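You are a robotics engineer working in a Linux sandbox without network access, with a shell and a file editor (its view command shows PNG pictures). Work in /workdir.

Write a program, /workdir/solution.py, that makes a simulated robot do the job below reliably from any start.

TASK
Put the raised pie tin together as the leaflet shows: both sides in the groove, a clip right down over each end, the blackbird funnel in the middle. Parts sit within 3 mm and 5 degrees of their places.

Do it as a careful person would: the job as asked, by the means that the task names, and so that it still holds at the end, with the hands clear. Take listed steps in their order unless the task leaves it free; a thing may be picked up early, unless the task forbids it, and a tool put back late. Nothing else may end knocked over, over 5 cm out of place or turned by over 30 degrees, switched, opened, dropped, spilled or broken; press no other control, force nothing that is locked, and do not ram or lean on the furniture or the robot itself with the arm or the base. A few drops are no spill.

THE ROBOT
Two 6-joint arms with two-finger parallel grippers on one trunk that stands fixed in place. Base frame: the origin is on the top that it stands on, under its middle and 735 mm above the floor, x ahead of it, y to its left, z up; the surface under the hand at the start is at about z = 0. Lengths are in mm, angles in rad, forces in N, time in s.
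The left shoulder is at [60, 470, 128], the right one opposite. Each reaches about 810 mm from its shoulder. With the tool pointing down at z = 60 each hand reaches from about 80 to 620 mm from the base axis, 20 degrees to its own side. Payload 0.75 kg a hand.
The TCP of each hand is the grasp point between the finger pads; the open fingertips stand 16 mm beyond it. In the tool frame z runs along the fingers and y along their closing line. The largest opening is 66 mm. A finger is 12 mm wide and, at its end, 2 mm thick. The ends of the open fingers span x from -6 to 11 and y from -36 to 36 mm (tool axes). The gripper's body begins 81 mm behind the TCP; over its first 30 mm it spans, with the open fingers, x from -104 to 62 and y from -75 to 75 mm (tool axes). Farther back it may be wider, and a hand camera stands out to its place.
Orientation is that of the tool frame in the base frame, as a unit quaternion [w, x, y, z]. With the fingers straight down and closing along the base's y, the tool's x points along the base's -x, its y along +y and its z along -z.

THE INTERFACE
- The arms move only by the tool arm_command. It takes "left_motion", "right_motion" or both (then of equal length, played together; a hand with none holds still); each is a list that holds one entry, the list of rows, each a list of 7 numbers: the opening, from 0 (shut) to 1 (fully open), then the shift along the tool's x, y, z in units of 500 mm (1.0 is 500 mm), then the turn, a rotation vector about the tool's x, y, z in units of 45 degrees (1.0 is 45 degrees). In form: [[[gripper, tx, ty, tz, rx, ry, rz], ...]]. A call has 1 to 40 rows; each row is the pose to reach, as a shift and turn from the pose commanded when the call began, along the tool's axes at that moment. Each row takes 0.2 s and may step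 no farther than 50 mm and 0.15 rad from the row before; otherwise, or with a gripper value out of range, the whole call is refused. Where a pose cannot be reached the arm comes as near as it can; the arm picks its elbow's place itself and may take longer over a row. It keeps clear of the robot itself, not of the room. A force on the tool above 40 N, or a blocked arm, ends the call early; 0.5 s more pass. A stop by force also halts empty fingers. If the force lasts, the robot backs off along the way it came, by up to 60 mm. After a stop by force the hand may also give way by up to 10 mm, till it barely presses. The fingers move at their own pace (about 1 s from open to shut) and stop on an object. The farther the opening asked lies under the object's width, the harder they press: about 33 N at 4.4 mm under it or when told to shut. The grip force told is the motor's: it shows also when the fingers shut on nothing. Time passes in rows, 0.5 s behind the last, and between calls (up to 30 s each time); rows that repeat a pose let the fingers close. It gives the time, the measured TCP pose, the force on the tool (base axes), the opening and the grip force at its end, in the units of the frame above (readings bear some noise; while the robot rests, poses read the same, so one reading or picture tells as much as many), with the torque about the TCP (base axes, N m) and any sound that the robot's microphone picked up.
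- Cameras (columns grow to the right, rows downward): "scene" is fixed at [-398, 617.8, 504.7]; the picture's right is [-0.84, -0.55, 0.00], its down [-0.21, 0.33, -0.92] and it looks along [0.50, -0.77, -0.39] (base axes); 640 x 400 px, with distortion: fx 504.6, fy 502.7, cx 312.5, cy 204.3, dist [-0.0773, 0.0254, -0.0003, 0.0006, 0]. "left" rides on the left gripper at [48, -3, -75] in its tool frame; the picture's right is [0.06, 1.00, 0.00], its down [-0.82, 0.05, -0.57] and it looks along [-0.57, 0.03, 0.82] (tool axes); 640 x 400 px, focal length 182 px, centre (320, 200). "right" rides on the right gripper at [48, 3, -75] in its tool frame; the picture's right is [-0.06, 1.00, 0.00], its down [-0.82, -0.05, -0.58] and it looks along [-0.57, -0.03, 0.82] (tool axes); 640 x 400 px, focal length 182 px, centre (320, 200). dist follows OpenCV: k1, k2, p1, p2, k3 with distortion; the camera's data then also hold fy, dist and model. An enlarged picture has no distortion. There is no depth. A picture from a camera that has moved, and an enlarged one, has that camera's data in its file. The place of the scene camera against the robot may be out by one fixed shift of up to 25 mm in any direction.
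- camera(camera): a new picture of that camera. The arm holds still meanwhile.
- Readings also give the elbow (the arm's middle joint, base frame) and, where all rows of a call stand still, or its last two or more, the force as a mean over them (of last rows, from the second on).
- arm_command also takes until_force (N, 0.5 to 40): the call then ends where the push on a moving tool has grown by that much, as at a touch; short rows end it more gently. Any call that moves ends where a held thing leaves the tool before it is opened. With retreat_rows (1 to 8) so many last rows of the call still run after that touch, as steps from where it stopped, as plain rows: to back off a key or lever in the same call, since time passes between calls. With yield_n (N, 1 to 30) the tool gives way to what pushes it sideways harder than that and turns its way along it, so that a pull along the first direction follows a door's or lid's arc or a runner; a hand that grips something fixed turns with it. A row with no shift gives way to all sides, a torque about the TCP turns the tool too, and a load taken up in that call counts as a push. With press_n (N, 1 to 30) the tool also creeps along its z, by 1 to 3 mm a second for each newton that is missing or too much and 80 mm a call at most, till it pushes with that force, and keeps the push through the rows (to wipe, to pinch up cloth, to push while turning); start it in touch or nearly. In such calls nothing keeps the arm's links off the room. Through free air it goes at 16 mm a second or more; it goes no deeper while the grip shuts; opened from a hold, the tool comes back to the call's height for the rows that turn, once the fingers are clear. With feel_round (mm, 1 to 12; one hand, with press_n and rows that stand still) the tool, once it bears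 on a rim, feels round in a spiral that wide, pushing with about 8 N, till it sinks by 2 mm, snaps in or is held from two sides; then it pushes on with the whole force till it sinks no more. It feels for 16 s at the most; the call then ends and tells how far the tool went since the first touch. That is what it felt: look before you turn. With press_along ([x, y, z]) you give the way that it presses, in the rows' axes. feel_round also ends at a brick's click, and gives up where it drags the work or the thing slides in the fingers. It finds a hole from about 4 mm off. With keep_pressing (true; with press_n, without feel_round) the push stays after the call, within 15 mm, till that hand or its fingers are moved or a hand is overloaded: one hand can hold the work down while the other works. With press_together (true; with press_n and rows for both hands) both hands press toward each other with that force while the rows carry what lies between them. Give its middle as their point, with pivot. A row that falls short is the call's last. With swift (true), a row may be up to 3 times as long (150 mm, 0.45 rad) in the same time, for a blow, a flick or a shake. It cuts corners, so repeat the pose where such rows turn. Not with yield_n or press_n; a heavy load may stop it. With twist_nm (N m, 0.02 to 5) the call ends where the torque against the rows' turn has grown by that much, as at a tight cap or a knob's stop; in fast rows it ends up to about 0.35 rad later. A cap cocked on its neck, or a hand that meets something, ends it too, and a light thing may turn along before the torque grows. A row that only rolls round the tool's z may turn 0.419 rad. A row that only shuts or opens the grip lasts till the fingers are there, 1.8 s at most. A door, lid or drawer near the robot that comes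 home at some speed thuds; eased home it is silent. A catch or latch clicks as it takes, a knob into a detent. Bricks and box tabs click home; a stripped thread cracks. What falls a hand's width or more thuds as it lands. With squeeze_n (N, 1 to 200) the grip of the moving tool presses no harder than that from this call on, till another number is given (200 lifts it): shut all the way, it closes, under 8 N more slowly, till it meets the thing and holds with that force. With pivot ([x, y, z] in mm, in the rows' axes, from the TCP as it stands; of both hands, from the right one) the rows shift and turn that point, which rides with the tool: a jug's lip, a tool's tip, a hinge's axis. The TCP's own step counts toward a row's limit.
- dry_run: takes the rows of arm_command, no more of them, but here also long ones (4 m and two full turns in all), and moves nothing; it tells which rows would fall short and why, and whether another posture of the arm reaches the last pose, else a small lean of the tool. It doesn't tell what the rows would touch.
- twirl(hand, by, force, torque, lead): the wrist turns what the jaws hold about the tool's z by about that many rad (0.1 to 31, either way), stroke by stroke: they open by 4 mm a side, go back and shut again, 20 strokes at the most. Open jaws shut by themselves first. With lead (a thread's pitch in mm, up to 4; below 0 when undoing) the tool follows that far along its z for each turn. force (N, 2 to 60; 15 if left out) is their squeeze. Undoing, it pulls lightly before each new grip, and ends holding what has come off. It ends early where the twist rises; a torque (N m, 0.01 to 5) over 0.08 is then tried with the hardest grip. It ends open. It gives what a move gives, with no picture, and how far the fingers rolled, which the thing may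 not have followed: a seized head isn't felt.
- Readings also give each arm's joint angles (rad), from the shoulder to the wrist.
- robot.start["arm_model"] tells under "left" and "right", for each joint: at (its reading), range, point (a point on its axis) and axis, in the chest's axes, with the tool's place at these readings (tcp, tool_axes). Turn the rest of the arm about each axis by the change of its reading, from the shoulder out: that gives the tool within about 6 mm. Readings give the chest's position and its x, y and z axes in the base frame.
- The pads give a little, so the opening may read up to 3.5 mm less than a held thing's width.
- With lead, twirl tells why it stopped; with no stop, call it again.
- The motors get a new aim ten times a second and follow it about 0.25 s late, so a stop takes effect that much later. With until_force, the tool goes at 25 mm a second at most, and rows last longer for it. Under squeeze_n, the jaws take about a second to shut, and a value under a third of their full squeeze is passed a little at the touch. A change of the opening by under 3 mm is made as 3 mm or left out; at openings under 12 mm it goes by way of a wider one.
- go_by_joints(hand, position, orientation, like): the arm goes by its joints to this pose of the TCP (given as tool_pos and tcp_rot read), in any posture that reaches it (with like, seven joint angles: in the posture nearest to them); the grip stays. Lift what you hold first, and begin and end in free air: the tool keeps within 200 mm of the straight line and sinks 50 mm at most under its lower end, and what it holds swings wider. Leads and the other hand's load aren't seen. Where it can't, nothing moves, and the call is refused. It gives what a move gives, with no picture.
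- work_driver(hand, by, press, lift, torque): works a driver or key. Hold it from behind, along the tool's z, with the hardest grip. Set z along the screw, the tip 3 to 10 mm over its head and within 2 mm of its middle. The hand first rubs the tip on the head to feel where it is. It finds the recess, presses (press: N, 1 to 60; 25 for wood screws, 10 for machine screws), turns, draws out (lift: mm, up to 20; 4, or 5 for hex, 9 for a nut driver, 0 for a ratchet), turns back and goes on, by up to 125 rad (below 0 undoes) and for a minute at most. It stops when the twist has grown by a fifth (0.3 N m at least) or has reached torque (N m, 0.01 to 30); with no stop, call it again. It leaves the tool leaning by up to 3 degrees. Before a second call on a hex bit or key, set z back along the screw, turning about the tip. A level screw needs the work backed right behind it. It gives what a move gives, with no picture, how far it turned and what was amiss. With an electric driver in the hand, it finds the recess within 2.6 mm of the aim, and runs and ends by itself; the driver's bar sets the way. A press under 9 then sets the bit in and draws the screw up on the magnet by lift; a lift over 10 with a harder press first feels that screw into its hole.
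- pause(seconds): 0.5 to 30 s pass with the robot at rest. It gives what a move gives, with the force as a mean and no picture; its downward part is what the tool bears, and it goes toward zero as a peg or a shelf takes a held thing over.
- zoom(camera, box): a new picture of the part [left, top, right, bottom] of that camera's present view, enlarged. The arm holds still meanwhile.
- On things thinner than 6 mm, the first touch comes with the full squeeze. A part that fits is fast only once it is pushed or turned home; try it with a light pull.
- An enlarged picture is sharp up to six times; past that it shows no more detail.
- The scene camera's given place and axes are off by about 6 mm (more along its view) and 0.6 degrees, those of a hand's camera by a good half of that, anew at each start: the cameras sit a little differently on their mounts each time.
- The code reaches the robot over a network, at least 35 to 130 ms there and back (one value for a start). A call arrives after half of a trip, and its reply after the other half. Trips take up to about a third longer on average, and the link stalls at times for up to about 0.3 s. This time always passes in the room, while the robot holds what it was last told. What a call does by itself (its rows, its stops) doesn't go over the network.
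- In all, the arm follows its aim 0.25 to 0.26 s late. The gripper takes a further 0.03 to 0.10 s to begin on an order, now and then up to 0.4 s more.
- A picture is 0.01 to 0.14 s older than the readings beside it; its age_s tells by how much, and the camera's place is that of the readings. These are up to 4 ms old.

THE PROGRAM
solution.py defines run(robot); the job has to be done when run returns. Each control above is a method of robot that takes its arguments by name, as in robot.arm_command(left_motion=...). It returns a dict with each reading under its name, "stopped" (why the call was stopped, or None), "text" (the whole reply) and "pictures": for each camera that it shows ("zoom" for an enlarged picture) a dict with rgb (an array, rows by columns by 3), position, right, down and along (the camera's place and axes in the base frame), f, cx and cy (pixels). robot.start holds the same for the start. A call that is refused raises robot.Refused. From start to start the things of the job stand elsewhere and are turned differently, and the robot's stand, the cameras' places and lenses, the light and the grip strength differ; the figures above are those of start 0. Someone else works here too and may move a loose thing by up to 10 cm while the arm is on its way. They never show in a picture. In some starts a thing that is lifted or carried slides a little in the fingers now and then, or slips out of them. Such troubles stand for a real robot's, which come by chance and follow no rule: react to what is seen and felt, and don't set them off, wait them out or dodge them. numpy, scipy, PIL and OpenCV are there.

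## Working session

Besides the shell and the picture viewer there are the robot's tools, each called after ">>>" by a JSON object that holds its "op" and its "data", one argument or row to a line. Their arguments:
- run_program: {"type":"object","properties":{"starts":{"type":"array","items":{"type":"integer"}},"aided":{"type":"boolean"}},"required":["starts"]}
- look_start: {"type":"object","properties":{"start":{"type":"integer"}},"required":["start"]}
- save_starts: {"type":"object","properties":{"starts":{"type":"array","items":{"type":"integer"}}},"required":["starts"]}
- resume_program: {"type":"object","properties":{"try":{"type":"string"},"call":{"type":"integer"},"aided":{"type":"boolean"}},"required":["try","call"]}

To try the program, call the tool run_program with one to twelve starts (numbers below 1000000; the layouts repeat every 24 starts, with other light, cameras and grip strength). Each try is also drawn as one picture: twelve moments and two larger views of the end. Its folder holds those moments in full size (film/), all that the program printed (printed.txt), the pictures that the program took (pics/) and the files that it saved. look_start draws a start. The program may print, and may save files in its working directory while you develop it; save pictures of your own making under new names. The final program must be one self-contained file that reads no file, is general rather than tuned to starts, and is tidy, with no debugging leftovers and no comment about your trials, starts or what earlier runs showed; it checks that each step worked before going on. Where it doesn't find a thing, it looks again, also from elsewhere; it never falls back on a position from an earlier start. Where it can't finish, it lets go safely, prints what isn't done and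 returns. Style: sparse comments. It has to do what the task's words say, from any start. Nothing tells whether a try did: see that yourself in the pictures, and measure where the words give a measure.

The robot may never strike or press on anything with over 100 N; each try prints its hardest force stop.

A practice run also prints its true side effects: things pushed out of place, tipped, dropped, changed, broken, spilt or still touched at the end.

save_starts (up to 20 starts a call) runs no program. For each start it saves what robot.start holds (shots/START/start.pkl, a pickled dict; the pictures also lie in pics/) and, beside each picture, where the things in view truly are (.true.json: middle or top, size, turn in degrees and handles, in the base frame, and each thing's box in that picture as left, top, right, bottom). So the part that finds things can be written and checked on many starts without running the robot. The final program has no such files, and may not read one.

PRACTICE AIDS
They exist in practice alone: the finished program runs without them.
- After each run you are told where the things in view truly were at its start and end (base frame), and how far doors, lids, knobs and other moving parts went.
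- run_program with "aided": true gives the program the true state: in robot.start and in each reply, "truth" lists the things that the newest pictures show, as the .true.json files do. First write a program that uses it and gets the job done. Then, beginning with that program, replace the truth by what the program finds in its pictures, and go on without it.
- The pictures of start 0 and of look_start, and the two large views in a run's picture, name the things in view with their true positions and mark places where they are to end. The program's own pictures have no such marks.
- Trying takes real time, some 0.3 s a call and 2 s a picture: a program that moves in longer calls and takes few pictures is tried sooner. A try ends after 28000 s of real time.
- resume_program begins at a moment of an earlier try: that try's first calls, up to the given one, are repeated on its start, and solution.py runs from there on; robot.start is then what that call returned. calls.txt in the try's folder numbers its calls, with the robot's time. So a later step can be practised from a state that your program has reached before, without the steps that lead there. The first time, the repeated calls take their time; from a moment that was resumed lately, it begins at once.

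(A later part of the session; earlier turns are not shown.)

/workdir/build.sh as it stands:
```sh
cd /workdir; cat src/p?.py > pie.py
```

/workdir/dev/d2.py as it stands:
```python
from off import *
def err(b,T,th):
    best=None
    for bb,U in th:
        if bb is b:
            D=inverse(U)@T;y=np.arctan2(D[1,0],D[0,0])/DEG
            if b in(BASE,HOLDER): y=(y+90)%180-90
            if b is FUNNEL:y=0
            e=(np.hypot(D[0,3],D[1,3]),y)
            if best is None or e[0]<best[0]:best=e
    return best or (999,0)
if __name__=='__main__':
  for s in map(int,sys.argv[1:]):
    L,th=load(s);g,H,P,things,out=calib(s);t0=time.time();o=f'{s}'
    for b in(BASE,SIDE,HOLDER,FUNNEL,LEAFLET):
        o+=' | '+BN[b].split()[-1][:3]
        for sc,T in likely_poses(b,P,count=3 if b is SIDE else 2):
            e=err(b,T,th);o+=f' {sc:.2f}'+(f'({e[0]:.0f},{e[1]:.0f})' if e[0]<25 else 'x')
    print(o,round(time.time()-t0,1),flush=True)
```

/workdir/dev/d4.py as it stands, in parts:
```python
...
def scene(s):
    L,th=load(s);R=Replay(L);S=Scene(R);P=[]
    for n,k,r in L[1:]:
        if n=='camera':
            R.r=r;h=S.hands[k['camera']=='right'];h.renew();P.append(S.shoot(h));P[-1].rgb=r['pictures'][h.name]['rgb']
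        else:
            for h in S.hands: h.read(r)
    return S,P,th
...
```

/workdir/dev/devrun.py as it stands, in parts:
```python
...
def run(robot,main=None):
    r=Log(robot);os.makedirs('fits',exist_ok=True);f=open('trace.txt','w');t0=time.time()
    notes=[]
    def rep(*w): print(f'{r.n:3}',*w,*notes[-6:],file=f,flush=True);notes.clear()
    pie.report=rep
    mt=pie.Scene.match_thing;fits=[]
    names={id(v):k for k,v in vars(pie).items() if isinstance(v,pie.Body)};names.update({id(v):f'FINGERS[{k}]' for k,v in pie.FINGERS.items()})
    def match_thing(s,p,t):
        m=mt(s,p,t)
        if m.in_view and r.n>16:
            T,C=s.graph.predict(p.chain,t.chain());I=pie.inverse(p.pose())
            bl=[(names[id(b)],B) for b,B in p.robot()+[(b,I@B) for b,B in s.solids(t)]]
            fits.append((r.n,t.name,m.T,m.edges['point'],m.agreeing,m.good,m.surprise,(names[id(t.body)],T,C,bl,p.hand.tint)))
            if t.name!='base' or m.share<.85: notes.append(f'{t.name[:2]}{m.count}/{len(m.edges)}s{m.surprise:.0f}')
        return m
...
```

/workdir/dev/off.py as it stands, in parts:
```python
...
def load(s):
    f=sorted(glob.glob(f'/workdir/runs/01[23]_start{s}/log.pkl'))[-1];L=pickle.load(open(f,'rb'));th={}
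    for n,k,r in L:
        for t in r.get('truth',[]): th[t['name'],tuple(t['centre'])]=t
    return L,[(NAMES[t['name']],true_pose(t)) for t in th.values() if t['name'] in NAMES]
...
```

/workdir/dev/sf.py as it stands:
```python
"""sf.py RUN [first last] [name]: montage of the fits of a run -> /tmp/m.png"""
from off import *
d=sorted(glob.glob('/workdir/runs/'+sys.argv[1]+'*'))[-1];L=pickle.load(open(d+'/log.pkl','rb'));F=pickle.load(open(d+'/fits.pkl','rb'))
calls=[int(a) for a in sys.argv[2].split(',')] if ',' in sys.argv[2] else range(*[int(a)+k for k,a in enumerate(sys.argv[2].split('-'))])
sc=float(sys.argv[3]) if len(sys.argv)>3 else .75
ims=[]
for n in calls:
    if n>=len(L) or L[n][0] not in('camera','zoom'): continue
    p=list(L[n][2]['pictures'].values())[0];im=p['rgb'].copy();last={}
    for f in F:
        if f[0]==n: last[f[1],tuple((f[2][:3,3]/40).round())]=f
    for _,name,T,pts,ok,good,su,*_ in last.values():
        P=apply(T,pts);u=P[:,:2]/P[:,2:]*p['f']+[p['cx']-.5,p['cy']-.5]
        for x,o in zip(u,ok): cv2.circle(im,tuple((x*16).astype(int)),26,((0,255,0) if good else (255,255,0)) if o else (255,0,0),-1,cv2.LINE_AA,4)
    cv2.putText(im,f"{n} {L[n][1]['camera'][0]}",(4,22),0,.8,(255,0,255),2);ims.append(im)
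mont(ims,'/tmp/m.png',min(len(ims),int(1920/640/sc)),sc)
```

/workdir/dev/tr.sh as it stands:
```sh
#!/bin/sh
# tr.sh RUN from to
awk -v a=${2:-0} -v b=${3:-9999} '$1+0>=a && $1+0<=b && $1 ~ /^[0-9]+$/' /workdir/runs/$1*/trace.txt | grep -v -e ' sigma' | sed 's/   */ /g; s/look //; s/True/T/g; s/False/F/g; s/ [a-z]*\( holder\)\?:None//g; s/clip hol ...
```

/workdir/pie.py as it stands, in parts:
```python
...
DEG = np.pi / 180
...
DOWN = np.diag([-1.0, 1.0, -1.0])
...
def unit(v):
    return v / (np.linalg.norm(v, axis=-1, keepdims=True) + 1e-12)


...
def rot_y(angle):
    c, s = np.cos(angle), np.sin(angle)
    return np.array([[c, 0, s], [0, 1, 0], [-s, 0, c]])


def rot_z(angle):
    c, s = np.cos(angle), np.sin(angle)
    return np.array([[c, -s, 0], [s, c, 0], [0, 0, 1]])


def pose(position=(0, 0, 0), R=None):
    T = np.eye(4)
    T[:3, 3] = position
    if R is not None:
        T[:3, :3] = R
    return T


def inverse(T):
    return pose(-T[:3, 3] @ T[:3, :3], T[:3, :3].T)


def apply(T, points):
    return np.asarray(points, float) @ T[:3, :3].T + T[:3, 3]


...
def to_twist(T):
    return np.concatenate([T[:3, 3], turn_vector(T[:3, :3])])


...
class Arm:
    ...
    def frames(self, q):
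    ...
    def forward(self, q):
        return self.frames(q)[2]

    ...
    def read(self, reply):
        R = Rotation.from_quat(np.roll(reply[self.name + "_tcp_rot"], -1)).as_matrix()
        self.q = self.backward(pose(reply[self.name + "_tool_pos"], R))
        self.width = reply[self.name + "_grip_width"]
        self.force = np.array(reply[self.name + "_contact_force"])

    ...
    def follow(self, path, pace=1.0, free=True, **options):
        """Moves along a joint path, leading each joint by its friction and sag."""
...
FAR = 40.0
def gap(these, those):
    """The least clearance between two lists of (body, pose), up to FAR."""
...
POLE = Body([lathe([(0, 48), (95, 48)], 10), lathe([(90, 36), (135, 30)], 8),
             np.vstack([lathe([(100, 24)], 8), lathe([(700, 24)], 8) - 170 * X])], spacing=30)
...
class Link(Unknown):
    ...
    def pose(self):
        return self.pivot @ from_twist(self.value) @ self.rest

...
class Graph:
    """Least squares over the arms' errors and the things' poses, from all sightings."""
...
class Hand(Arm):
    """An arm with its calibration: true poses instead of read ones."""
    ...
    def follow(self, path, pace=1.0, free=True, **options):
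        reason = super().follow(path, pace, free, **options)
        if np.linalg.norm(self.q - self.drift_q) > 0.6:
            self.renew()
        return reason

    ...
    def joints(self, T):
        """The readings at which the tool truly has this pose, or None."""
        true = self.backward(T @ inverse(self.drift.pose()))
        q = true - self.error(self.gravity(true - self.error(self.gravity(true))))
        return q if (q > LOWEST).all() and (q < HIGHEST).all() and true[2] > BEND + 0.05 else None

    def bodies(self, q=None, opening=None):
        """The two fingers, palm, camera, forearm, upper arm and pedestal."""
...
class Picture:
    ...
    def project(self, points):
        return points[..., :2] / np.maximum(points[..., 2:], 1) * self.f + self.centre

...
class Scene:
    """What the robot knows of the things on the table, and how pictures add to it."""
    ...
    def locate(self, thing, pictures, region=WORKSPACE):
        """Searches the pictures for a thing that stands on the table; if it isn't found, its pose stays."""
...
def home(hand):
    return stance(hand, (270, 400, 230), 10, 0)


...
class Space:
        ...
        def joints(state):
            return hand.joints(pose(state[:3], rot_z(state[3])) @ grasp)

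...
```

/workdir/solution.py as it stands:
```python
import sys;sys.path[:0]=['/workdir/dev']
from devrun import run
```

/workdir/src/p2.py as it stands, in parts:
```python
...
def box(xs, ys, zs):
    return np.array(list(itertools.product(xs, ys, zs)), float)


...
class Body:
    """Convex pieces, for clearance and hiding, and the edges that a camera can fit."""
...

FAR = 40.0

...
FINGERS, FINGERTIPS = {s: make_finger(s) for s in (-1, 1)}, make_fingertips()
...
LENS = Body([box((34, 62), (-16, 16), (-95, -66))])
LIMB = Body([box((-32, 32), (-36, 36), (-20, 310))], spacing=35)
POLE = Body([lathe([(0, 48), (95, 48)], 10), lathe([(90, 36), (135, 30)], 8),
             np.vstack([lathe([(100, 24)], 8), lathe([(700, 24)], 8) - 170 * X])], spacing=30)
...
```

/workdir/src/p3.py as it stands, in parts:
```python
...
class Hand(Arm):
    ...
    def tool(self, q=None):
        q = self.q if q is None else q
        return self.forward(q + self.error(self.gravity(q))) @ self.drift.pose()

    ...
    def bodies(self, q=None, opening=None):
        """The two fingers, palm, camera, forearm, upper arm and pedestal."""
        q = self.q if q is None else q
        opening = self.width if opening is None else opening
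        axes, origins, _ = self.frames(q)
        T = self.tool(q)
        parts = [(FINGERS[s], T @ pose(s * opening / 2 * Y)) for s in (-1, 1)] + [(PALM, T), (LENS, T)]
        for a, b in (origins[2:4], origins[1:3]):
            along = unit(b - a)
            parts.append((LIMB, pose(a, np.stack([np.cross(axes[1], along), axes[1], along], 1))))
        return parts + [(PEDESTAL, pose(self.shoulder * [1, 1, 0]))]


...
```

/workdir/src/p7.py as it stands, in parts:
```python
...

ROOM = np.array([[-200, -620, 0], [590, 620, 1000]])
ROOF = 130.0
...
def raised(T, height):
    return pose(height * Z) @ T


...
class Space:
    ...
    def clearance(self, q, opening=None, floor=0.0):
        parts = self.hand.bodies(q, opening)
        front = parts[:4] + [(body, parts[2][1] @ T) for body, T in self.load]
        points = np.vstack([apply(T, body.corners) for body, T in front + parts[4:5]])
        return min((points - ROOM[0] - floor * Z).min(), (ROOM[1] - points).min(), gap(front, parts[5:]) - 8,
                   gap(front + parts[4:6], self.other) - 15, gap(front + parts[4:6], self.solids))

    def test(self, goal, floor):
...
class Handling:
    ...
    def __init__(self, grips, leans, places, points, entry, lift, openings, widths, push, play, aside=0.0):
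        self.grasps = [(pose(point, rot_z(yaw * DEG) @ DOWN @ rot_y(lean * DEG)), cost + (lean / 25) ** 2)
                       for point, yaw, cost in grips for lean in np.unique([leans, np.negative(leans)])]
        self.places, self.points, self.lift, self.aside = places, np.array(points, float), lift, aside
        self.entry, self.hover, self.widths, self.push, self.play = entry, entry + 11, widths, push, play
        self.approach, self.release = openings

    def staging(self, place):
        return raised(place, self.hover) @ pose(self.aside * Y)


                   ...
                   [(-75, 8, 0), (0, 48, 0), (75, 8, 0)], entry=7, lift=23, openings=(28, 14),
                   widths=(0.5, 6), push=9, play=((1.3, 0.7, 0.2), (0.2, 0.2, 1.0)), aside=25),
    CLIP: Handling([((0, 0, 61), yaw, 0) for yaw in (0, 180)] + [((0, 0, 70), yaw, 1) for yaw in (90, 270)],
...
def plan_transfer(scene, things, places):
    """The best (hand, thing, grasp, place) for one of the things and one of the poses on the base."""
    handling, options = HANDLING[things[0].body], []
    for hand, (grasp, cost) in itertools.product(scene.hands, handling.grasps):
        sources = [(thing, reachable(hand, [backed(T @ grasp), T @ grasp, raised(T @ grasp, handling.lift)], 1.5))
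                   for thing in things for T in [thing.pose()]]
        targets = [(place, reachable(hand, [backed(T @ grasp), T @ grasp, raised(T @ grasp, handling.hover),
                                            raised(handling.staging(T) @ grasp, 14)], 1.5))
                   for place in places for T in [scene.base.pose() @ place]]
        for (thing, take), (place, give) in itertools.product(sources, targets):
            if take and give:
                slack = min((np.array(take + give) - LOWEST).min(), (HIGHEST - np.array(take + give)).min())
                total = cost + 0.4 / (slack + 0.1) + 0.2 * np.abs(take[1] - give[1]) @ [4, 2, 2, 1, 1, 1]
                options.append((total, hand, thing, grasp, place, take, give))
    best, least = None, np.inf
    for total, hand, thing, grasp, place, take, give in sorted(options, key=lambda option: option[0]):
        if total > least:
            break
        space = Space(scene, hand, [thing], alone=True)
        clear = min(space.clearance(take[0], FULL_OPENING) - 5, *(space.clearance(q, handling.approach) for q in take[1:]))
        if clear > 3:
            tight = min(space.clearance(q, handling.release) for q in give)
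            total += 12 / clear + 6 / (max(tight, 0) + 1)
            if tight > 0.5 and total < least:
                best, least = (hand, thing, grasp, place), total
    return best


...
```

View /workdir/runs/017_start3/film.png

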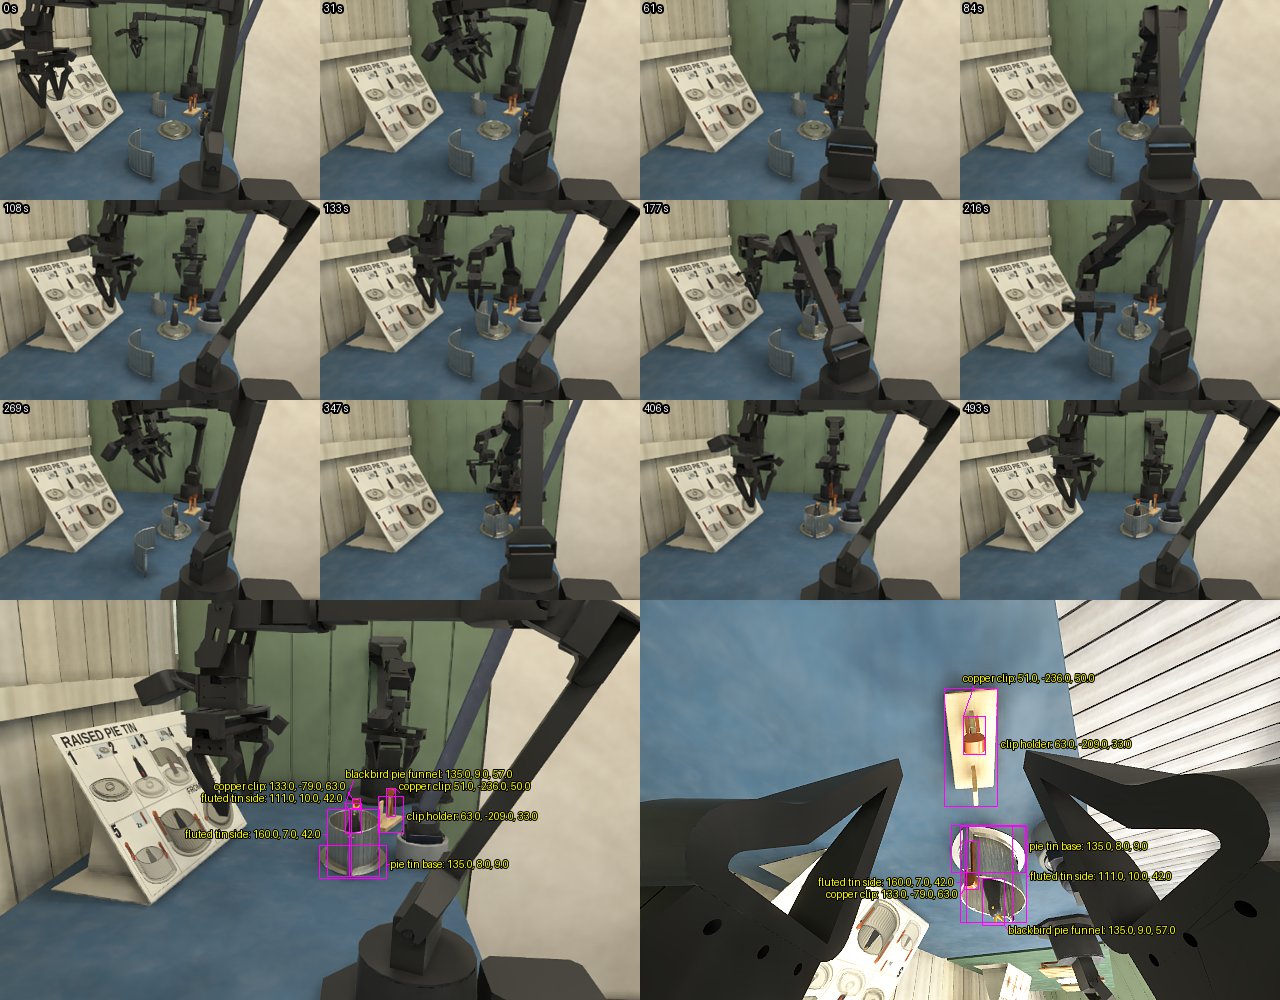

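```bash
cd /workdir && cat > dev/st.py <<'E'
"""st.py RUN calls hand: state at calls"""
import sys,glob,pickle;sys.path[:0]=['/workdir']
import numpy as np
np.set_printoptions(precision=1,suppress=True,linewidth=200)
L=pickle.load(open(sorted(glob.glob('/workdir/runs/'+sys.argv[1]+'*'))[0]+'/log.pkl','rb'));h=sys.argv[3]
a,b=map(int,sys.argv[2].split('-'))
for n in range(a,b+1):
    f,k,r=L[n]
    if h+'_tool_pos' in r and (f not in('arm_command','camera','zoom') or h+'_motion' in k):
        ex=[l[:230] for l in r['text'].split('\n') if not l.startswith(('left_','right_','chest','time','stops so')) and 'allow a turn' not in l]
        print(n,f[:5],len(k.get(h+'_motion',[[]])[0]),r[h+'_tool_pos'],r[h+'_grip_width'],np.degrees(r[h+'_joint angles'])[[0,1,3,4,5,6]].round(),r[h+'_elbow'],r[h+'_contact_force'],*ex)
E
python dev/st.py 017_start3 226-230 right; python dev/st.py 017_start3 107-113 left;python dev/st.py 017_start4 104-106 left; sh dev/tr.sh 017_start3 100 150 | grep -v -e down -e settle
```

```text
226 pause 0 [47.8, -232.7, 143.5] 65.9 [ 94. -24. 130.  -1.  69.  28.] [64.8, -538.0, 425.9] [0.2, -1.3, -2.5] hardest press of base, trunk or arm so far: 36 N
227 go_by 0 [47.8, -232.8, 143.6] 65.9 [ 94. -24. 130.  -1.  69.  28.] [64.8, -538.0, 425.9] [-0.1, -0.3, -0.3] hardest press of base, trunk or arm so far: 36 N
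228 arm_c 5 [49.4, -241.7, 132.9] 65.9 [ 94. -24. 132.  -2.  68.  31.] [64.8, -538.0, 425.9] [0.9, 4.2, -0.8] the right upper arm leant on something, up to 47 N hardest press of base, trunk or arm so far: 47 N stopped in row 5 (right hand): the arm was blocked (upper arm on something outside); the commanded pose is now the measured one
229 pause 0 [48.4, -242.0, 132.7] 65.9 [ 94. -24. 132.  -1.  69.  31.] [64.8, -538.0, 425.9] [-1.3, -0.9, 0.3] the right upper arm leant on something, up to 20 N hardest press of base, trunk or arm so far: 47 N
230 go_by 0 [48.4, -241.7, 132.7] 65.9 [ 94. -24. 132.  -1.  68.  31.] [64.8, -538.0, 425.9] [-0.2, -1.6, 0.1] hardest press of base, trunk or arm so far: 47 N
107 arm_c 8 [266.3, 283.1, 97.7] 2.2 [ 45.  -4. 121.  -4.  70. 142.] [86.0, 444.1, 432.1] [1.3, 0.4, -4.1]
109 arm_c 40 [248.1, 229.0, 100.6] 0.0 [ 55.  -3. 119.  -5.  67. 110.] [85.9, 433.0, 431.0] [-0.5, 0.5, -0.5] stopped in row 13 (left hand): the held thing left the tool; the commanded pose is now the measured one
110 pause 0 [248.2, 228.9, 100.7] 0.0 [ 55.  -3. 119.  -5.  67. 110.] [85.9, 433.0, 431.0] [-0.7, 0.3, -1.1]
111 go_by 0 [248.3, 228.8, 100.7] 0.0 [ 55.  -3. 119.  -5.  67. 110.] [85.9, 433.0, 431.0] [0.3, -1.2, 0.7]
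112 arm_c 5 [248.1, 229.3, 104.0] 0.0 [ 55.  -3. 118.  -5.  68. 110.] [84.9, 434.1, 431.1] [-0.5, 0.1, -3.7]
113 arm_c 10 [243.5, 226.2, 148.9] 0.0 [ 56.  -6. 112.  -5.  77. 110.] [76.2, 446.9, 432.9] [0.8, -0.9, -2.1]
104 arm_c 6 [125.4, 351.4, 78.0] 27.5 [ 48. -27. 147.   9.  73.  21.] [6.0, 531.2, 422.9] [1.8, 0.8, 1.1] left hand out of reach, approached as far as the arm can: row 3 (row 3: the arm would meet the robot's body; short by 3.0 mm and 0.0 rad)
105 pause 0 [125.3, 351.5, 77.9] 27.5 [ 48. -27. 147.   9.  73.  21.] [6.0, 531.2, 422.9] [1.0, 0.7, 2.7]
106 go_by 0 [125.4, 351.6, 77.8] 27.5 [ 48. -27. 147.   9.  73.  21.] [6.0, 531.2, 422.9] [-1.1, 1.3, 1.4]
103 left 182 side:T si47/47s2
106 gripped 2.2 [ 0. 0.7 0.1 -0. 0. 0. ]
108 left 182 side:T si15/17s2
108 lifted 2.2 [ 1.6 -1.3 0.3 -0.3 -1.9 -1.6]
111 TROUBLE the left hand stopped: stopped in row 13 (left hand): the held thing left the tool; the commanded pose is now the measured one
130 searched 8 [('side', T)] si92/103s0 si95/107s0 si24/24s0 si92/103s1 si23/24s0 si23/24s0
130 side left [23. 45. 72.] -8
133 reviewed si83/83s3
134 left 276 side:T si83/83s1
138 left 182 side:T si47/47s2
140 gripped 2.2 [-0.7 0. 0.7 0. 0. -0. ]
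142 left 182 side:T si17/17s2
142 lifted 2.2 [ 1.5 -0.7 0. -0.2 -1.2 -1.5]
146 left 182 side:T si6/17s1 si10/17s1 si2/43s0 si37/47s2
148 right 542 base:T side:F side:T ba2/54s0 si21/85s2 si47/82s2 si42/108s4 si102/105s2
150 right 461 base:T side:T side:T si38/88s4 si59/79s2 si96/110s1
```

```bash
cd /workdir && cat > dev/mv.py <<'E'
"""mv.py RUN [mm]: true changes of things between pictures"""
import sys,glob,pickle
import numpy as np
for d in sorted(glob.glob('/workdir/runs/'+sys.argv[1]+'*')):
    L=pickle.load(open(d+'/log.pkl','rb'));last={};out=[]
    for n,(f,k,r) in enumerate(L):
        for t in r.get('truth') or []:
            if t['name'] in('pie tin base','clip holder','leaflet'):
                v=np.r_[t['centre'][:2],t['yaw']];o=last.get(t['name'])
                if o is not None and np.abs(v-o[1]).max()>float(sys.argv[2] if len(sys.argv)>2 else 2.5): out.append(f"{t['name'][-6:]} {o[0]}-{n} {v-o[1]}")
                last[t['name']]=(n,v)
    if out: print(d[-11:],*out)
E
python dev/mv.py 017; python dev/st.py 017_start3 143-146 left;  cat dev/d4.py | head -30
```

```text
/017_start3 n base 144-145 [ -5. -14.  -2.]
143 arm_c 40 [118.7, 253.8, 109.8] 2.2 [ 74. -25. 138.   1.  62.  -1.] [39.8, 537.9, 426.0] [2.1, -4.5, 0.1]
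144 arm_c 40 [79.4, 64.3, 98.7] 2.2 [ 86.  10. 103.   4.  62. -19.] [68.2, 360.0, 413.1] [0.2, 8.7, 0.7]
145 arm_c 5 [74.7, 48.0, 98.1] 2.4 [ 87.  13.  99.   3.  63. -18.] [68.0, 346.1, 407.0] [1.4, 8.0, -0.2]
from off import *
from d2 import err
class Replay:
    def __init__(s,L): s.start=L[0][2]
    def camera(s,camera): return s.r
def scene(s):
    L,th=load(s);R=Replay(L);S=Scene(R);P=[]
    for n,k,r in L[1:]:
        if n=='camera':
            R.r=r;h=S.hands[k['camera']=='right'];h.renew();P.append(S.shoot(h));P[-1].rgb=r['pictures'][h.name]['rgb']
        else:
            for h in S.hands: h.read(r)
    return S,P,th
if __name__=='__main__':
  for s in map(int,sys.argv[1:]):
    t0=time.time();S,P,th=scene(s);o=f'{s} tips{len(S.graph.sightings)}'
    for t in S.things[:6]:
        n=len(S.graph.sightings);ok=S.locate(t,P);o+=f' | {t.name[:4]}'+(f' n{len(S.graph.sightings)-n}' if ok else ' NO')
        if ok: o+=' (%.0f,%.1f)'%err(t.body,t.pose(),th)
    print(o,round(time.time()-t0,1),flush=True)
```

```bash
cd /workdir && awk '$1+0>=142 && $1+0<=156 {p=1} $1+0>156{p=0} p' runs/017_start3/trace.txt | sed 's/   */ /g' | cut -c1-150; python - <<'E'
import pickle
L=pickle.load(open('/workdir/runs/017_start3/log.pkl','rb'))
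for n in (142,143,144,145,146):
    print(n,[(t['name'][-4:],t['centre'],t['yaw'],t['tilt']) for t in L[n][2]['truth'] if 'side' in t['name'] or 'base' in t['name']])
E
python dev/sf.py 017_start3 146,148 0.7
```

```text
142 look left 182 side:True si17/17s2
 err side[ 1.7 -0.4 -1.4 -2.3]t0
142 lifted 2.2 [ 1.5 -0.7 0. -0.2 -1.2 -1.5]
146 look left 182 base:None side:None side:True si6/17s1 si10/17s1 si2/43s0 si37/47s2
 err side[-2.5 0.4 5.2 -3.9]t6 base[ 4.4 15. -0.5 2.3]t0
146 sigma 3.87
148 look right 542 base:True side:False side:True ba2/54s0 si21/85s2 si47/82s2 si42/108s4 si102/105s2
 err side[-2.4 0.4 5.2 -3.9]t6 base[-0.4 1.2 -0.5 -0.3]t0
148 sigma 3.89
150 look right 461 base:True side:True side:True si38/88s4 si59/79s2 si96/110s1
 err side[-0.2 1.3 1.3 -0.5]t6 base[-0.3 0.8 -0.5 -0.3]t0
150 sigma 2.73
152 look right 487 base:True side:True side:True si92/111s3 si82/99s2
 err side[ 0.6 0.7 0.8 -0.6]t6 base[ 0.4 1.5 -0.5 -0.3]t0
152 sigma 0.82
152 staged 2.4 [-5.2 0.3 4.5 -2.4 6.5 -3. ]
155 look left 233 base:True side:None side:True si8/17s1 si7/17s1 si15/38s2 si33/38s1
 err side[ 0.8 -0.5 1.3 1.5]t2 base[ 1.8 1.2 -0.5 1.7]t0
155 sigma 0.78
142 [('base', [143.0, 23.0, 9.0], -88.0, 0), ('side', [229.0, 267.0, 62.0], -87.0, 0), ('side', [168.0, 24.0, 42.0], -88.0, 0)]
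143 [('base', [143.0, 23.0, 9.0], -88.0, 0), ('side', [149.0, 244.0, 70.0], 124.0, 5), ('side', [168.0, 24.0, 42.0], -88.0, 0)]
144 [('base', [143.0, 23.0, 9.0], -88.0, 0), ('side', [103.0, 41.0, 56.0], 96.0, 6), ('side', [168.0, 24.0, 42.0], -88.0, 0)]
145 [('base', [138.0, 9.0, 9.0], -90.0, 0), ('side', [98.0, 24.0, 55.0], 97.0, 6), ('side', [162.0, 9.0, 42.0], -90.0, 0)]
146 [('base', [138.0, 9.0, 9.0], -90.0, 0), ('side', [98.0, 24.0, 55.0], 97.0, 6), ('side', [162.0, 9.0, 42.0], -90.0, 0)]
```

View /tmp/m.png

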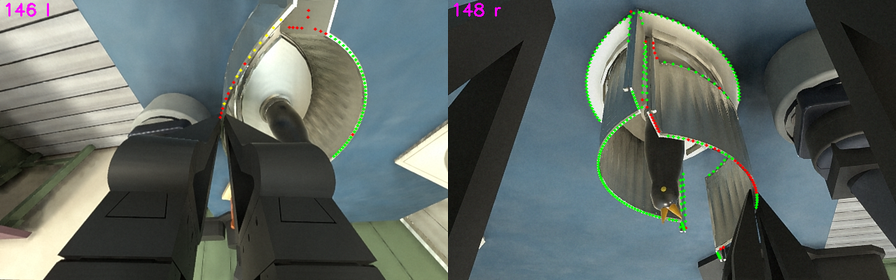

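```bash
cd /workdir/dev && cat > d7.py <<'E'
from d4 import *
np.set_printoptions(linewidth=200)
ims=[]
for s in range(24,48):
    S,P,th=scene(s);S.locate(S.base,P)
    xs,ys=np.arange(-450,900,5.),np.arange(-1000,1000,5.)
    grid=np.stack(np.meshgrid(xs,ys,indexing='ij'),-1);tot=0;W=0
    for p in P:
        maps,free=p.features;eye=p.pose();pts=apply(inverse(eye),np.dstack([grid,0*grid[...,0]]));px=p.project(pts).astype(np.float32)
        w=cv2.remap(free,px,None,cv2.INTER_NEAREST)*(pts[...,2]>15)*(eye[2,3]/np.linalg.norm(pts,axis=-1))**3
        tot=tot+w[...,None]*cv2.remap(p.rgb,px,None,cv2.INTER_LINEAR);W=W+w
    im=(tot/(W[...,None]+1e-9)).astype(np.uint8)
    for y in(-600,600): im[:,int((y+1000)/5)]=(255,0,0)
    for x in(-200,590): im[int((x+450)/5)]=(255,0,0)
    im=cv2.resize(im[::-1,::-1],None,fx=.66,fy=.66,interpolation=cv2.INTER_AREA);cv2.putText(im,str(s-24),(3,14),0,.5,(255,255,0),1);ims.append(im)
cv2.imwrite('/tmp/m.png',np.vstack([np.hstack(ims[i:i+6]) for i in range(0,24,6)])[...,::-1])
E
python d7.py 2>&1 | tail -3
```

```text
(no output)
```

View /tmp/m.png

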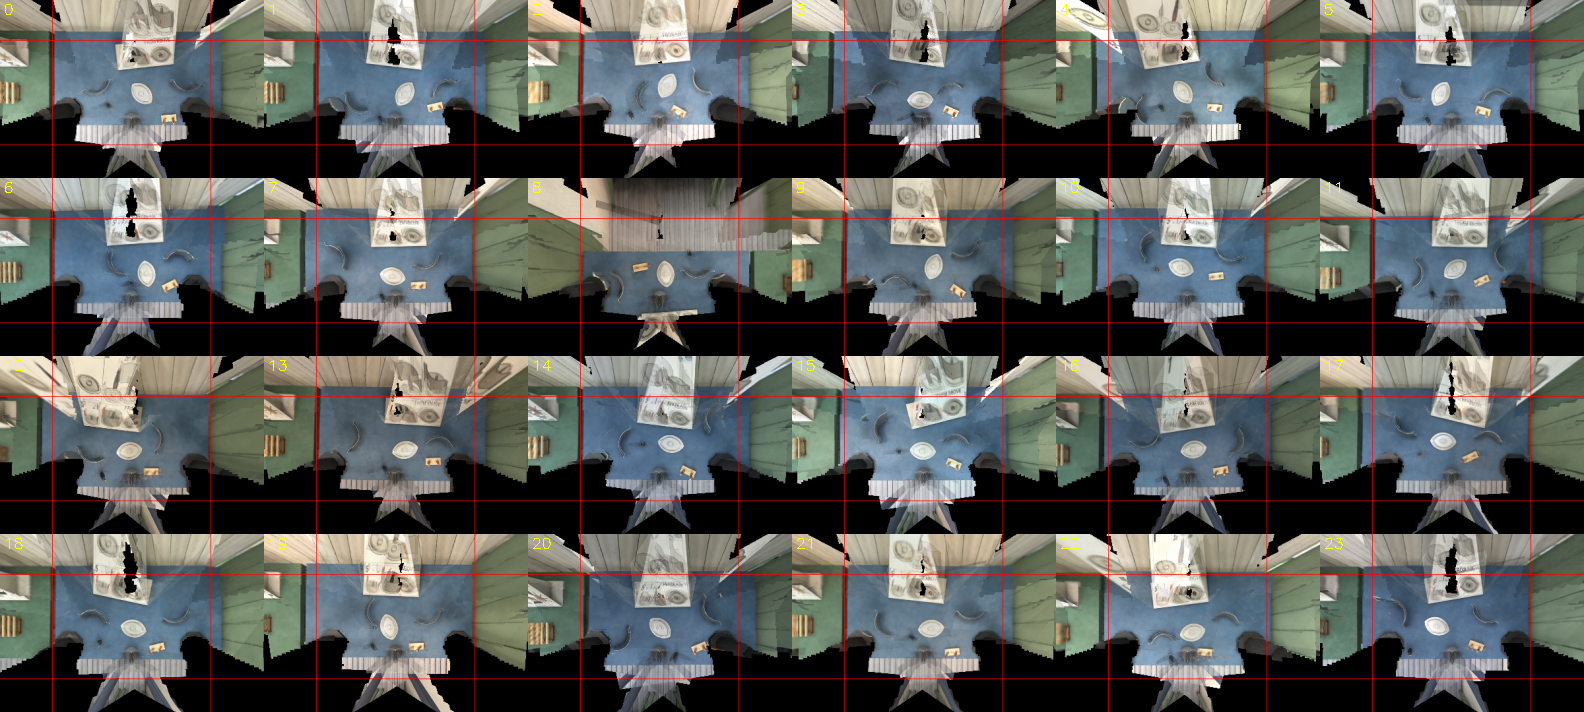

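```bash
cd /workdir/dev && cat > d8.py <<'E'
from d4 import *
o=[]
for s in range(24,48):
    S,P,th=scene(s);S.locate(S.base,P)
    for t in S.things[1:4]: S.locate(t,P)
    xs,ys=np.arange(200,330,5.),np.arange(-800,800,2.)
    grid=np.stack(np.meshgrid(xs,ys,indexing='ij'),-1);tot=0;W=0
    for p in P:
        maps,free=p.features;eye=p.pose();pts=apply(inverse(eye),np.dstack([grid,0*grid[...,0]]));px=p.project(pts).astype(np.float32)
        w=cv2.remap(free,px,None,cv2.INTER_NEAREST)*(pts[...,2]>15)*(eye[2,3]/np.linalg.norm(pts,axis=-1))**6
        tot=tot+w[...,None]*cv2.remap(p.colours,px,None,cv2.INTER_LINEAR);W=W+w
    c=tot/(W[...,None]+1e-9);b=np.median(c[...,2]/(c[...,1]+1e-3),0)>0.88
    k=np.flatnonzero(np.convolve(b,np.ones(9),'same')>8);o.append(f'{s-24}:{ys[k[0]]-8:.0f}/{ys[k[-1]]+8:.0f}')
print(*o)
E
python d8.py 2>&1 | tail -3; cat d6.py; cd ..; python - <<'E'
import sys;sys.path[:0]=['/workdir','/workdir/dev']
import pickle
from pie import *
L=pickle.load(open('/workdir/runs/017_start4/log.pkl','rb'))
class R: start=L[0][2]
h=Hand(R,'left',Graph());h.read(L[104][2]);p=h.bodies()
print([[round(gap([a],[b]),1) for b in p[4:]] for a in p[:4]])
E
```

```text
0:-676/580 1:-672/584 2:-672/580 3:-576/684 4:-572/690 5:-624/632 6:-672/578 7:-574/686 8:-678/576 9:-674/582 10:-576/682 11:-674/578 12:-578/686 13:-678/576 14:-676/578 15:-624/634 16:-628/630 17:-576/682 18:-676/578 19:-576/682 20:-724/532 21:-676/580 22:-628/632 23:-576/682
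from off import *
import pie
from d4 import Replay
def truescene(s):
    L,th=load(s);S=Scene(Replay(L));th=list(th)
    for t in S.things:
        for k,(b,T) in enumerate(th):
            if b is t.body: t.put(None,T,.5,.5);del th[k];break
    for h in S.hands: h.q=home(h)
    return S
def desc(g): return f"{np.arcsin(np.clip(g[2,0],-1,1))/DEG:.0f}"
if __name__=='__main__':
  for s in map(int,sys.argv[1:]):
    S=truescene(s);o=f'{s-24:2}';t0=time.time()
    for body in (FUNNEL,SIDE,CLIP):
        hd=HANDLING[body];things=[t for t in S.things if t.body is body];places=list(hd.places)
        while things:
            p=plan_transfer(S,things,sum(places,[]))
            if p is None: o+=f' | {things[0].name} NONE';break
            h,t,g,pl=p;things.remove(t);places=[P for P in places if not any(x is pl for x in P)]
            for x in S.hands: x.q=home(x);x.width=66
            r=Space(S,h).route(h.joints(backed(t.pose()@g)))
            h.q=h.joints(raised(t.pose()@g,hd.lift));h.width=10;h.held=t;t.put(h,inverse(g),1,1)
            c=Space(S,h).carry(h.joints(hd.staging(S.base.pose()@pl)@g))
            o+=f' | {t.name[:2]} {h.name[0]} l{desc(g)} '+(f'x{g[0,3]:.0f} ' if body is SIDE and abs(g[0,3])>1 else '')+('F ' if body is CLIP and g[2,3]>65 else '')+('NOROUTE ' if r is None else '')+('NOCARRY' if c is None else f'h{max((h.tool(q)@inverse(g))[2,3] for q in c):.0f} n{len(c)}'+('J' if max(tilt(h.tool(q)@inverse(g)) for q in c)>.02 else ''))
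            h.held=None;t.put(S.base,pl,1,1)
    print(o,round(time.time()-t0),flush=True)
[[40.0, 40.0, 40.0], [40.0, 40.0, np.float64(30.3)], [np.float64(-22.4), 40.0, np.float64(24.5)], [40.0, 40.0, np.float64(26.2)]]
```

```bash
cd /workdir && python - <<'E'
def sub(f,a,b):
    s=open(f).read();assert s.count(a)==1,(f,a,s.count(a));open(f,'w').write(s.replace(a,b))
sub('src/p7.py','ROOM = np.array([[-200, -620, 0], [590, 620, 1000]])','ROOM = np.array([[-200, -600, 0], [590, 600, 1000]])')
sub('src/p7.py','''        front = parts[:4] + [(body, parts[2][1] @ T) for body, T in self.load]
        points = np.vstack([apply(T, body.corners) for body, T in front + parts[4:5]])
        return min((points - ROOM[0] - floor * Z).min(), (ROOM[1] - points).min(), gap(front, parts[5:]) - 8,
                   gap(front + parts[4:6], self.other) - 15, gap(front + parts[4:6], self.solids))
''','''        load = [(body, parts[2][1] @ T) for body, T in self.load]
        points = np.vstack([apply(T, body.corners) for body, T in load + parts[:6]])
        return min((points - ROOM[0] - floor * Z).min(), (ROOM[1] - points).min(), gap(parts[:6], self.solids),
                   gap(load, self.solids + parts[5:] + self.other) - 10,
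                   gap(parts[:4], parts[5:]) - 24, gap(parts[:6], self.other) - 24)
''')
sub('src/p2.py','FAR = 40.0','FAR = 50.0')
sub('src/p2.py','''LIMB = Body([box((-32, 32), (-36, 36), (-20, 310))], spacing=35)
''','''LIMBS = [Body([box((-32, 32), (-36, 36), (-20, 310))], spacing=35),
         Body([box((-16, 16), (-36, 36), (-20, 316)), box((-16, 90), (-36, 36), (275, 320))], spacing=35)]
''')
sub('src/p3.py','''        for a, b in (origins[2:4], origins[1:3]):
            along = unit(b - a)
            parts.append((LIMB, pose(a, np.stack([np.cross(axes[1], along), axes[1], along], 1))))
''','''        for limb, origin, pitch in zip(LIMBS, origins[2:0:-1], (q[1] + q[2], q[1])):
            parts.append((limb, pose(origin, rot_z(q[0]) @ rot_y(pitch))))
''')
sub('src/p3.py','''        axes, origins, _ = self.frames(q)
        T = self.tool(q)
''','''        origins, T = self.frames(q)[1], self.tool(q)
''')
sub('src/p7.py','self.entry, self.hover, self.widths, self.push, self.play = entry, entry + 11, widths, push, play','self.entry, self.hover, self.widths, self.push, self.play = entry, entry + 24, widths, push, play')
sub('src/p7.py','aside=25','aside=30')
sub('src/p7.py','raised(handling.staging(T) @ grasp, 14)]','raised(handling.staging(T) @ grasp, 6)]')
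sub('dev/devrun.py',"names.update({id(v):f'FINGERS[{k}]' for k,v in pie.FINGERS.items()})","names.update({id(v):f'FINGERS[{k}]' for k,v in pie.FINGERS.items()});names.update({id(v):f'LIMBS[{k}]' for k,v in enumerate(pie.LIMBS)})")
E
sh build.sh; cd dev; (python d6.py $(seq 24 35) > /tmp/a1 2>&1 &  python d6.py $(seq 36 47) > /tmp/a2 2>&1; wait); sed 's/ n[0-9]*//g' /tmp/a1 /tmp/a2 | cut -c1-150; cd ..;  awk '$1+0>=16 && $1+0<=36 {p=1} $1+0>36{p=0} p' runs/017_start5/trace.txt | sed 's/   */ /g' | cut -c1-130 | head -14
```

```text
 0 | fu l l-10 NOROUTE h48 | si r l24 h41 | si l l0 NOROUTE h36 | cl r l16 NOROUTE h106 | cl r l30 NOROUTE h108 13
 1 | fu l l-10 NOROUTE h47 | si r l0 NOROUTE h42 | side NONE | cl r l16 NOROUTE h113 | cl r l30 NOROUTE h106 12
 2 | fu l l10 NOROUTE h61 | si r l0 NOROUTE h41 | si l l-8 x-23 NOROUTE h36 | cl r l8 NOROUTE h105 | cl r l8 NOROUTE h106 13
 3 | fu l l-10 NOROUTE h46 | si r l-8 x23 NOROUTE h38 | si l l-8 x23 NOROUTE NOCARRY | cl r l0 NOROUTE h106 | cl r l-16 NOROUTE h110 16
 4 | fu l l0 NOROUTE h45 | si r l-8 NOROUTE h236J | si l l-24 x45 NOROUTE h197J | cl r l0 NOROUTE h107 | cl r l24 NOROUTE h108 18
 5 | fu l l10 NOROUTE h49 | si l l16 NOROUTE h37 | si r l24 NOROUTE h36 | cl r l16 NOROUTE h108 | cl r l36 NOROUTE h107 12
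 6 | fu r l10 NOROUTE h47 | si r l8 NOROUTE h40 | si r l-32 NOROUTE h36 | cl r l16 NOROUTE h106 | cl r l30 NOROUTE h110 13
 7 | fu l l-10 NOROUTE h46 | si r l0 NOROUTE h158J | si l l-8 x-23 NOROUTE h67 | cl r l0 NOROUTE h103 | cl l l-36 NOROUTE h108 15
 8 | fu r l0 NOROUTE h47 | si r l16 NOROUTE h41 | si l l-32 NOROUTE h37 | cl l l8 NOROUTE h109 | cl l l16 NOROUTE h109 13
 9 | fu r l0 NOROUTE h47 | si r l-8 NOROUTE h40 | si l l0 NOROUTE h37 | cl r l8 NOROUTE h108 | cl r l24 NOROUTE h107 12
10 | fu l l10 NOROUTE h48 | si l l0 NOROUTE h41 | si r l-8 x-23 NOROUTE h254J | cl r l0 NOROUTE h108 | cl r l-24 NOROUTE h108 16
11 | fu l l0 NOROUTE h46 | si r l0 h41 | si l l-8 x-23 NOROUTE h38 | cl r l0 NOROUTE h109 | cl r l16 NOROUTE h111 13
12 | fu l l10 NOROUTE h48 | si r l-8 NOROUTE h42 | si l l16 x-23 NOROUTE h40 | cl r l0 NOROUTE h106 | cl r l-16 NOROUTE h110 12
13 | fu l l10 NOROUTE h46 | si r l0 NOROUTE h109 | si l l-8 x-23 NOROUTE h39 | cl r l16 NOROUTE h108 | cl r l30 NOROUTE h110 15
14 | fu l l10 NOROUTE h45 | si r l0 NOROUTE h43 | si l l16 x23 NOROUTE h40 | cl r l0 NOROUTE h108 | cl r l-8 NOROUTE h107 12
15 | fu l l0 NOROUTE h46 | si r l0 NOROUTE h40 | si l l16 x23 NOROUTE h41 | cl r l0 NOROUTE h105 | cl r l-16 NOROUTE h114 12
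16 | fu l l10 NOROUTE h46 | si r l-8 NOROUTE h41 | si l l-8 NOROUTE h44 | cl r l8 NOROUTE h107 | cl r l24 NOROUTE h106 12
17 | fu l l10 NOROUTE h45 | si l l-8 h37 | si r l-8 x-23 NOROUTE h172J | cl r l0 NOROUTE h105 | cl l l30 NOROUTE h111 15
18 | fu l l10 NOROUTE h46 | si l l-8 NOROUTE h126 | si r l-16 x23 NOROUTE h37 | cl r l0 NOROUTE h107 | clip NONE 12
19 | fu l l0 NOROUTE h45 | si l l0 NOROUTE h41 | si r l16 NOROUTE h36 | cl r l0 NOROUTE h109 | cl r l24 NOROUTE h110 11
20 | fu r l0 NOROUTE h46 | si r l0 NOROUTE h365J | si l l-16 x-23 NOROUTE h115 | cl r l16 NOROUTE h107 | cl r l30 NOROUTE h111 16
21 | fu l l10 NOROUTE h45 | si r l-8 NOROUTE h42 | si l l-16 x23 NOROUTE h48 | cl r l0 NOROUTE h107 | cl r l16 NOROUTE h110 13
22 | fu l l0 NOROUTE h141 | si l l0 NOROUTE h43 | si r l-8 x-23 NOROUTE NOCARRY | cl r l0 NOROUTE h106 | cl r l-16 NOROUTE h111 19
23 | fu l l20 NOROUTE h48 | si l l8 h46 | si r l-8 x-23 NOROUTE h81 | cl r l-8 NOROUTE h108 | cl l l42 NOROUTE h107 15
 16 searched 8 [('base', True), ('clip holder', True), ('side', True), ('side', True), ('leaflet', True), ('funnel', True), ('clip
 16 funnel left [ 0. 0. 38.] 10
 19 reviewed
 20 funnel left [ 0. 0. 38.] 10 fu20/40s4 fu25/44s1 fu23/44s1 fu24/44s2 fu18/42s1 fu18/42s2
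 22 reviewed si44/56s2 si35/47s1 cl58/75s1 cl67/79s1 cl47/65s3 cl49/70s1
 23 funnel left [ 0. 0. 38.] 10 fu18/41s2 fu7/32s1 fu13/32s3 fu17/32s1 fu20/43s1 fu20/43s1
 25 reviewed cl29/29s4 si21/27s3 si20/27s1 si24/24s2 cl78/95s2 cl46/53s2
 26 funnel left [ 0. 0. 38.] 0 fu18/40s2 fu28/45s1 fu28/45s2 fu12/44s1 fu28/45s1 fu28/45s1
 28 reviewed si98/102s1 fu47/85s2 fu55/85s0
 29 look left 726 funnel:False fu32/81s1 fu40/85s1
 err funnel[ -7.9 -2.3 0. -89.8]t0
 29 sigma 0.54
 31 look right 1086 funnel:None
 err funnel[ -7.9 -2.3 0. -89.8]t0
```

```bash
cd /workdir && python - <<'E'
def sub(f,a,b):
    s=open(f).read();assert s.count(a)==1,(f,a,s.count(a));open(f,'w').write(s.replace(a,b))
sub('src/p7.py','''        return min((points - ROOM[0] - floor * Z).min(), (ROOM[1] - points).min(), gap(parts[:6], self.solids),
''','''        lowest = points[:-len(LIMBS[1].corners), 2].min() - floor
        return min(lowest, (points - ROOM[0]).min(), (ROOM[1] - points).min(), gap(parts[:6], self.solids),
''')
E
sh build.sh; cd dev; (python d6.py $(seq 24 35) > /tmp/a1 2>&1 &  python d6.py $(seq 36 47) > /tmp/a2 2>&1; wait); sed 's/ n[0-9]*//g' /tmp/a1 /tmp/a2 | grep -e NO -e J | cut -c1-150; cd ..; cat dev/sf.py; python dev/sf.py 017_start5 20,23,26,29 0.6
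```

```text
 1 | fu l l-10 h45 | si r l0 h48 | side NONE | cl r l16 h104 | cl r l30 h107 9
 3 | fu l l-10 h46 | si r l-8 x23 h41 | si l l-8 x23 NOCARRY | cl r l0 h107 | cl r l-16 h111 12
 4 | fu l l0 h46 | si r l-8 h157J | si l l-24 x45 h213J | cl r l0 h107 | cl r l24 h105 16
10 | fu l l10 h46 | si l l0 h41 | si r l-8 x-23 h144J | cl r l0 h106 | cl r l-24 h125 12
18 | fu l l10 h47 | si l l-8 h50 | si r l-16 x23 h36 | cl r l0 h105 | clip NONE 7
20 | fu r l0 h47 | si r l0 h215J | si l l-16 x-23 h191J | cl r l16 h106 | cl r l30 h142 18
22 | fu l l0 h113 | si l l0 h41 | si r l-8 x-23 NOCARRY | cl r l0 h106 | cl r l-16 h107 15
"""sf.py RUN [first last] [name]: montage of the fits of a run -> /tmp/m.png"""
from off import *
d=sorted(glob.glob('/workdir/runs/'+sys.argv[1]+'*'))[-1];L=pickle.load(open(d+'/log.pkl','rb'));F=pickle.load(open(d+'/fits.pkl','rb'))
calls=[int(a) for a in sys.argv[2].split(',')] if ',' in sys.argv[2] else range(*[int(a)+k for k,a in enumerate(sys.argv[2].split('-'))])
sc=float(sys.argv[3]) if len(sys.argv)>3 else .75
ims=[]
for n in calls:
    if n>=len(L) or L[n][0] not in('camera','zoom'): continue
    p=list(L[n][2]['pictures'].values())[0];im=p['rgb'].copy();last={}
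    for f in F:
        if f[0]==n: last[f[1],tuple((f[2][:3,3]/40).round())]=f
    for _,name,T,pts,ok,good,su,*_ in last.values():
        P=apply(T,pts);u=P[:,:2]/P[:,2:]*p['f']+[p['cx']-.5,p['cy']-.5]
        for x,o in zip(u,ok): cv2.circle(im,tuple((x*16).astype(int)),26,((0,255,0) if good else (255,255,0)) if o else (255,0,0),-1,cv2.LINE_AA,4)
    cv2.putText(im,f"{n} {L[n][1]['camera'][0]}",(4,22),0,.8,(255,0,255),2);ims.append(im)
mont(ims,'/tmp/m.png',min(len(ims),int(1920/640/sc)),sc)
```

View /tmp/m.png

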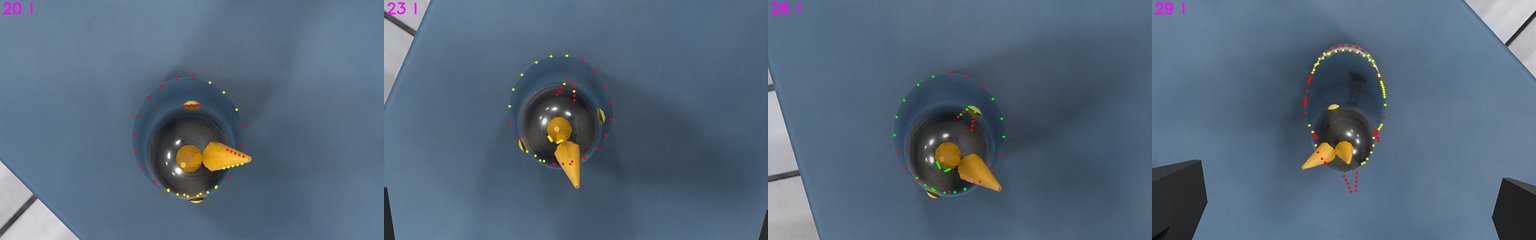

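```bash
cd /workdir && cat > dev/x2.py <<'E'
import sys,pickle;sys.path[:0]=['/workdir','/workdir/dev']
from pie import *
def run(r):
    s=Scene(r);h=s.hands[1];rng=np.random.default_rng(1);out=[]
    h.follow([home(h)]);s.hands[0].follow([home(s.hands[0])])
    while len(out)<420:
        kind=len(out)%3
        c=h.shoulder*[1,1,0] if kind<2 else np.zeros(3)
        a=rng.uniform(-.3,1.8) if kind<2 else rng.uniform(-1.8,1.2)
        p=c+rng.uniform(110 if kind<2 else 60,260)*np.array([np.cos(a),np.sin(a),0])+rng.uniform(45,200)*Z
        T=pose(p,rot_z(rng.uniform(0,7))@DOWN@rot_y(rng.uniform(-.6,.6)));q=h.joints(T)
        if q is None: continue
        h.opening=rng.choice([10,30,66]);P=h.bodies(q,h.opening)
        g=np.array([[gap([a],[b]) for b in (P[5],P[6],(POLE,np.eye(4)))] for a in P[:5]]);g[4,0]=FAR
        if not -8<g.min()<42: continue
        rows=[]
        for u in np.linspace(0,1,9)[1:]:
            t=to_twist(inverse(h.aim)@h.forward(h.q+u*(q-h.q)));rows.append([h.opening/66,*(t[:3]/500),*(t[3:]/(45*DEG))])
        try: txt=r.dry_run(right_motion=[np.array(rows).tolist()])['text']
        except r.Refused as e: txt='REFUSED '+str(e)
        out.append((q,h.opening,g,txt))
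    pickle.dump(out,open('x.pkl','wb'))
E
echo "import sys;sys.path[:0]=['/workdir/dev']
from x2 import run" > solution.py
```

```text
(no output)
```

>>> {"op": "run_program", "data": {
  "starts": [2],
  "aided": true
}}

```text
start 2: the program ran to its end; ended at 40 s after 422 calls; force stops 0; side effects: none; picture: runs/018_start2/film.png
truly, at the start (base frame, mm): pie tin base middle [252.0, -57.0, 9.0], turned -27.0 degrees; fluted tin side middle [182.0, 149.0, 38.0], turned -6.0 degrees; fluted tin side middle [255.0, -292.0, 38.0], turned 35.0 degrees; copper clip middle [46.0, -173.0, 50.0], turned -119.0 degrees; blackbird pie funnel middle [47.0, 225.0, 46.0], turned 107.0 degrees; clip holder middle [60.0, -147.0, 33.0], turned -119.0 degrees; leaflet middle [517.0, -13.0, 133.0], turned -84.0 degrees
truly, at the end (base frame, mm): pie tin base middle [252.0, -57.0, 9.0], turned -27.0 degrees; fluted tin side middle [182.0, 149.0, 38.0], turned -6.0 degrees; fluted tin side middle [255.0, -292.0, 38.0], turned 35.0 degrees; copper clip middle [46.0, -173.0, 50.0], turned -119.0 degrees; blackbird pie funnel middle [47.0, 225.0, 46.0], turned 107.0 degrees; clip holder middle [60.0, -147.0, 33.0], turned -119.0 degrees
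```

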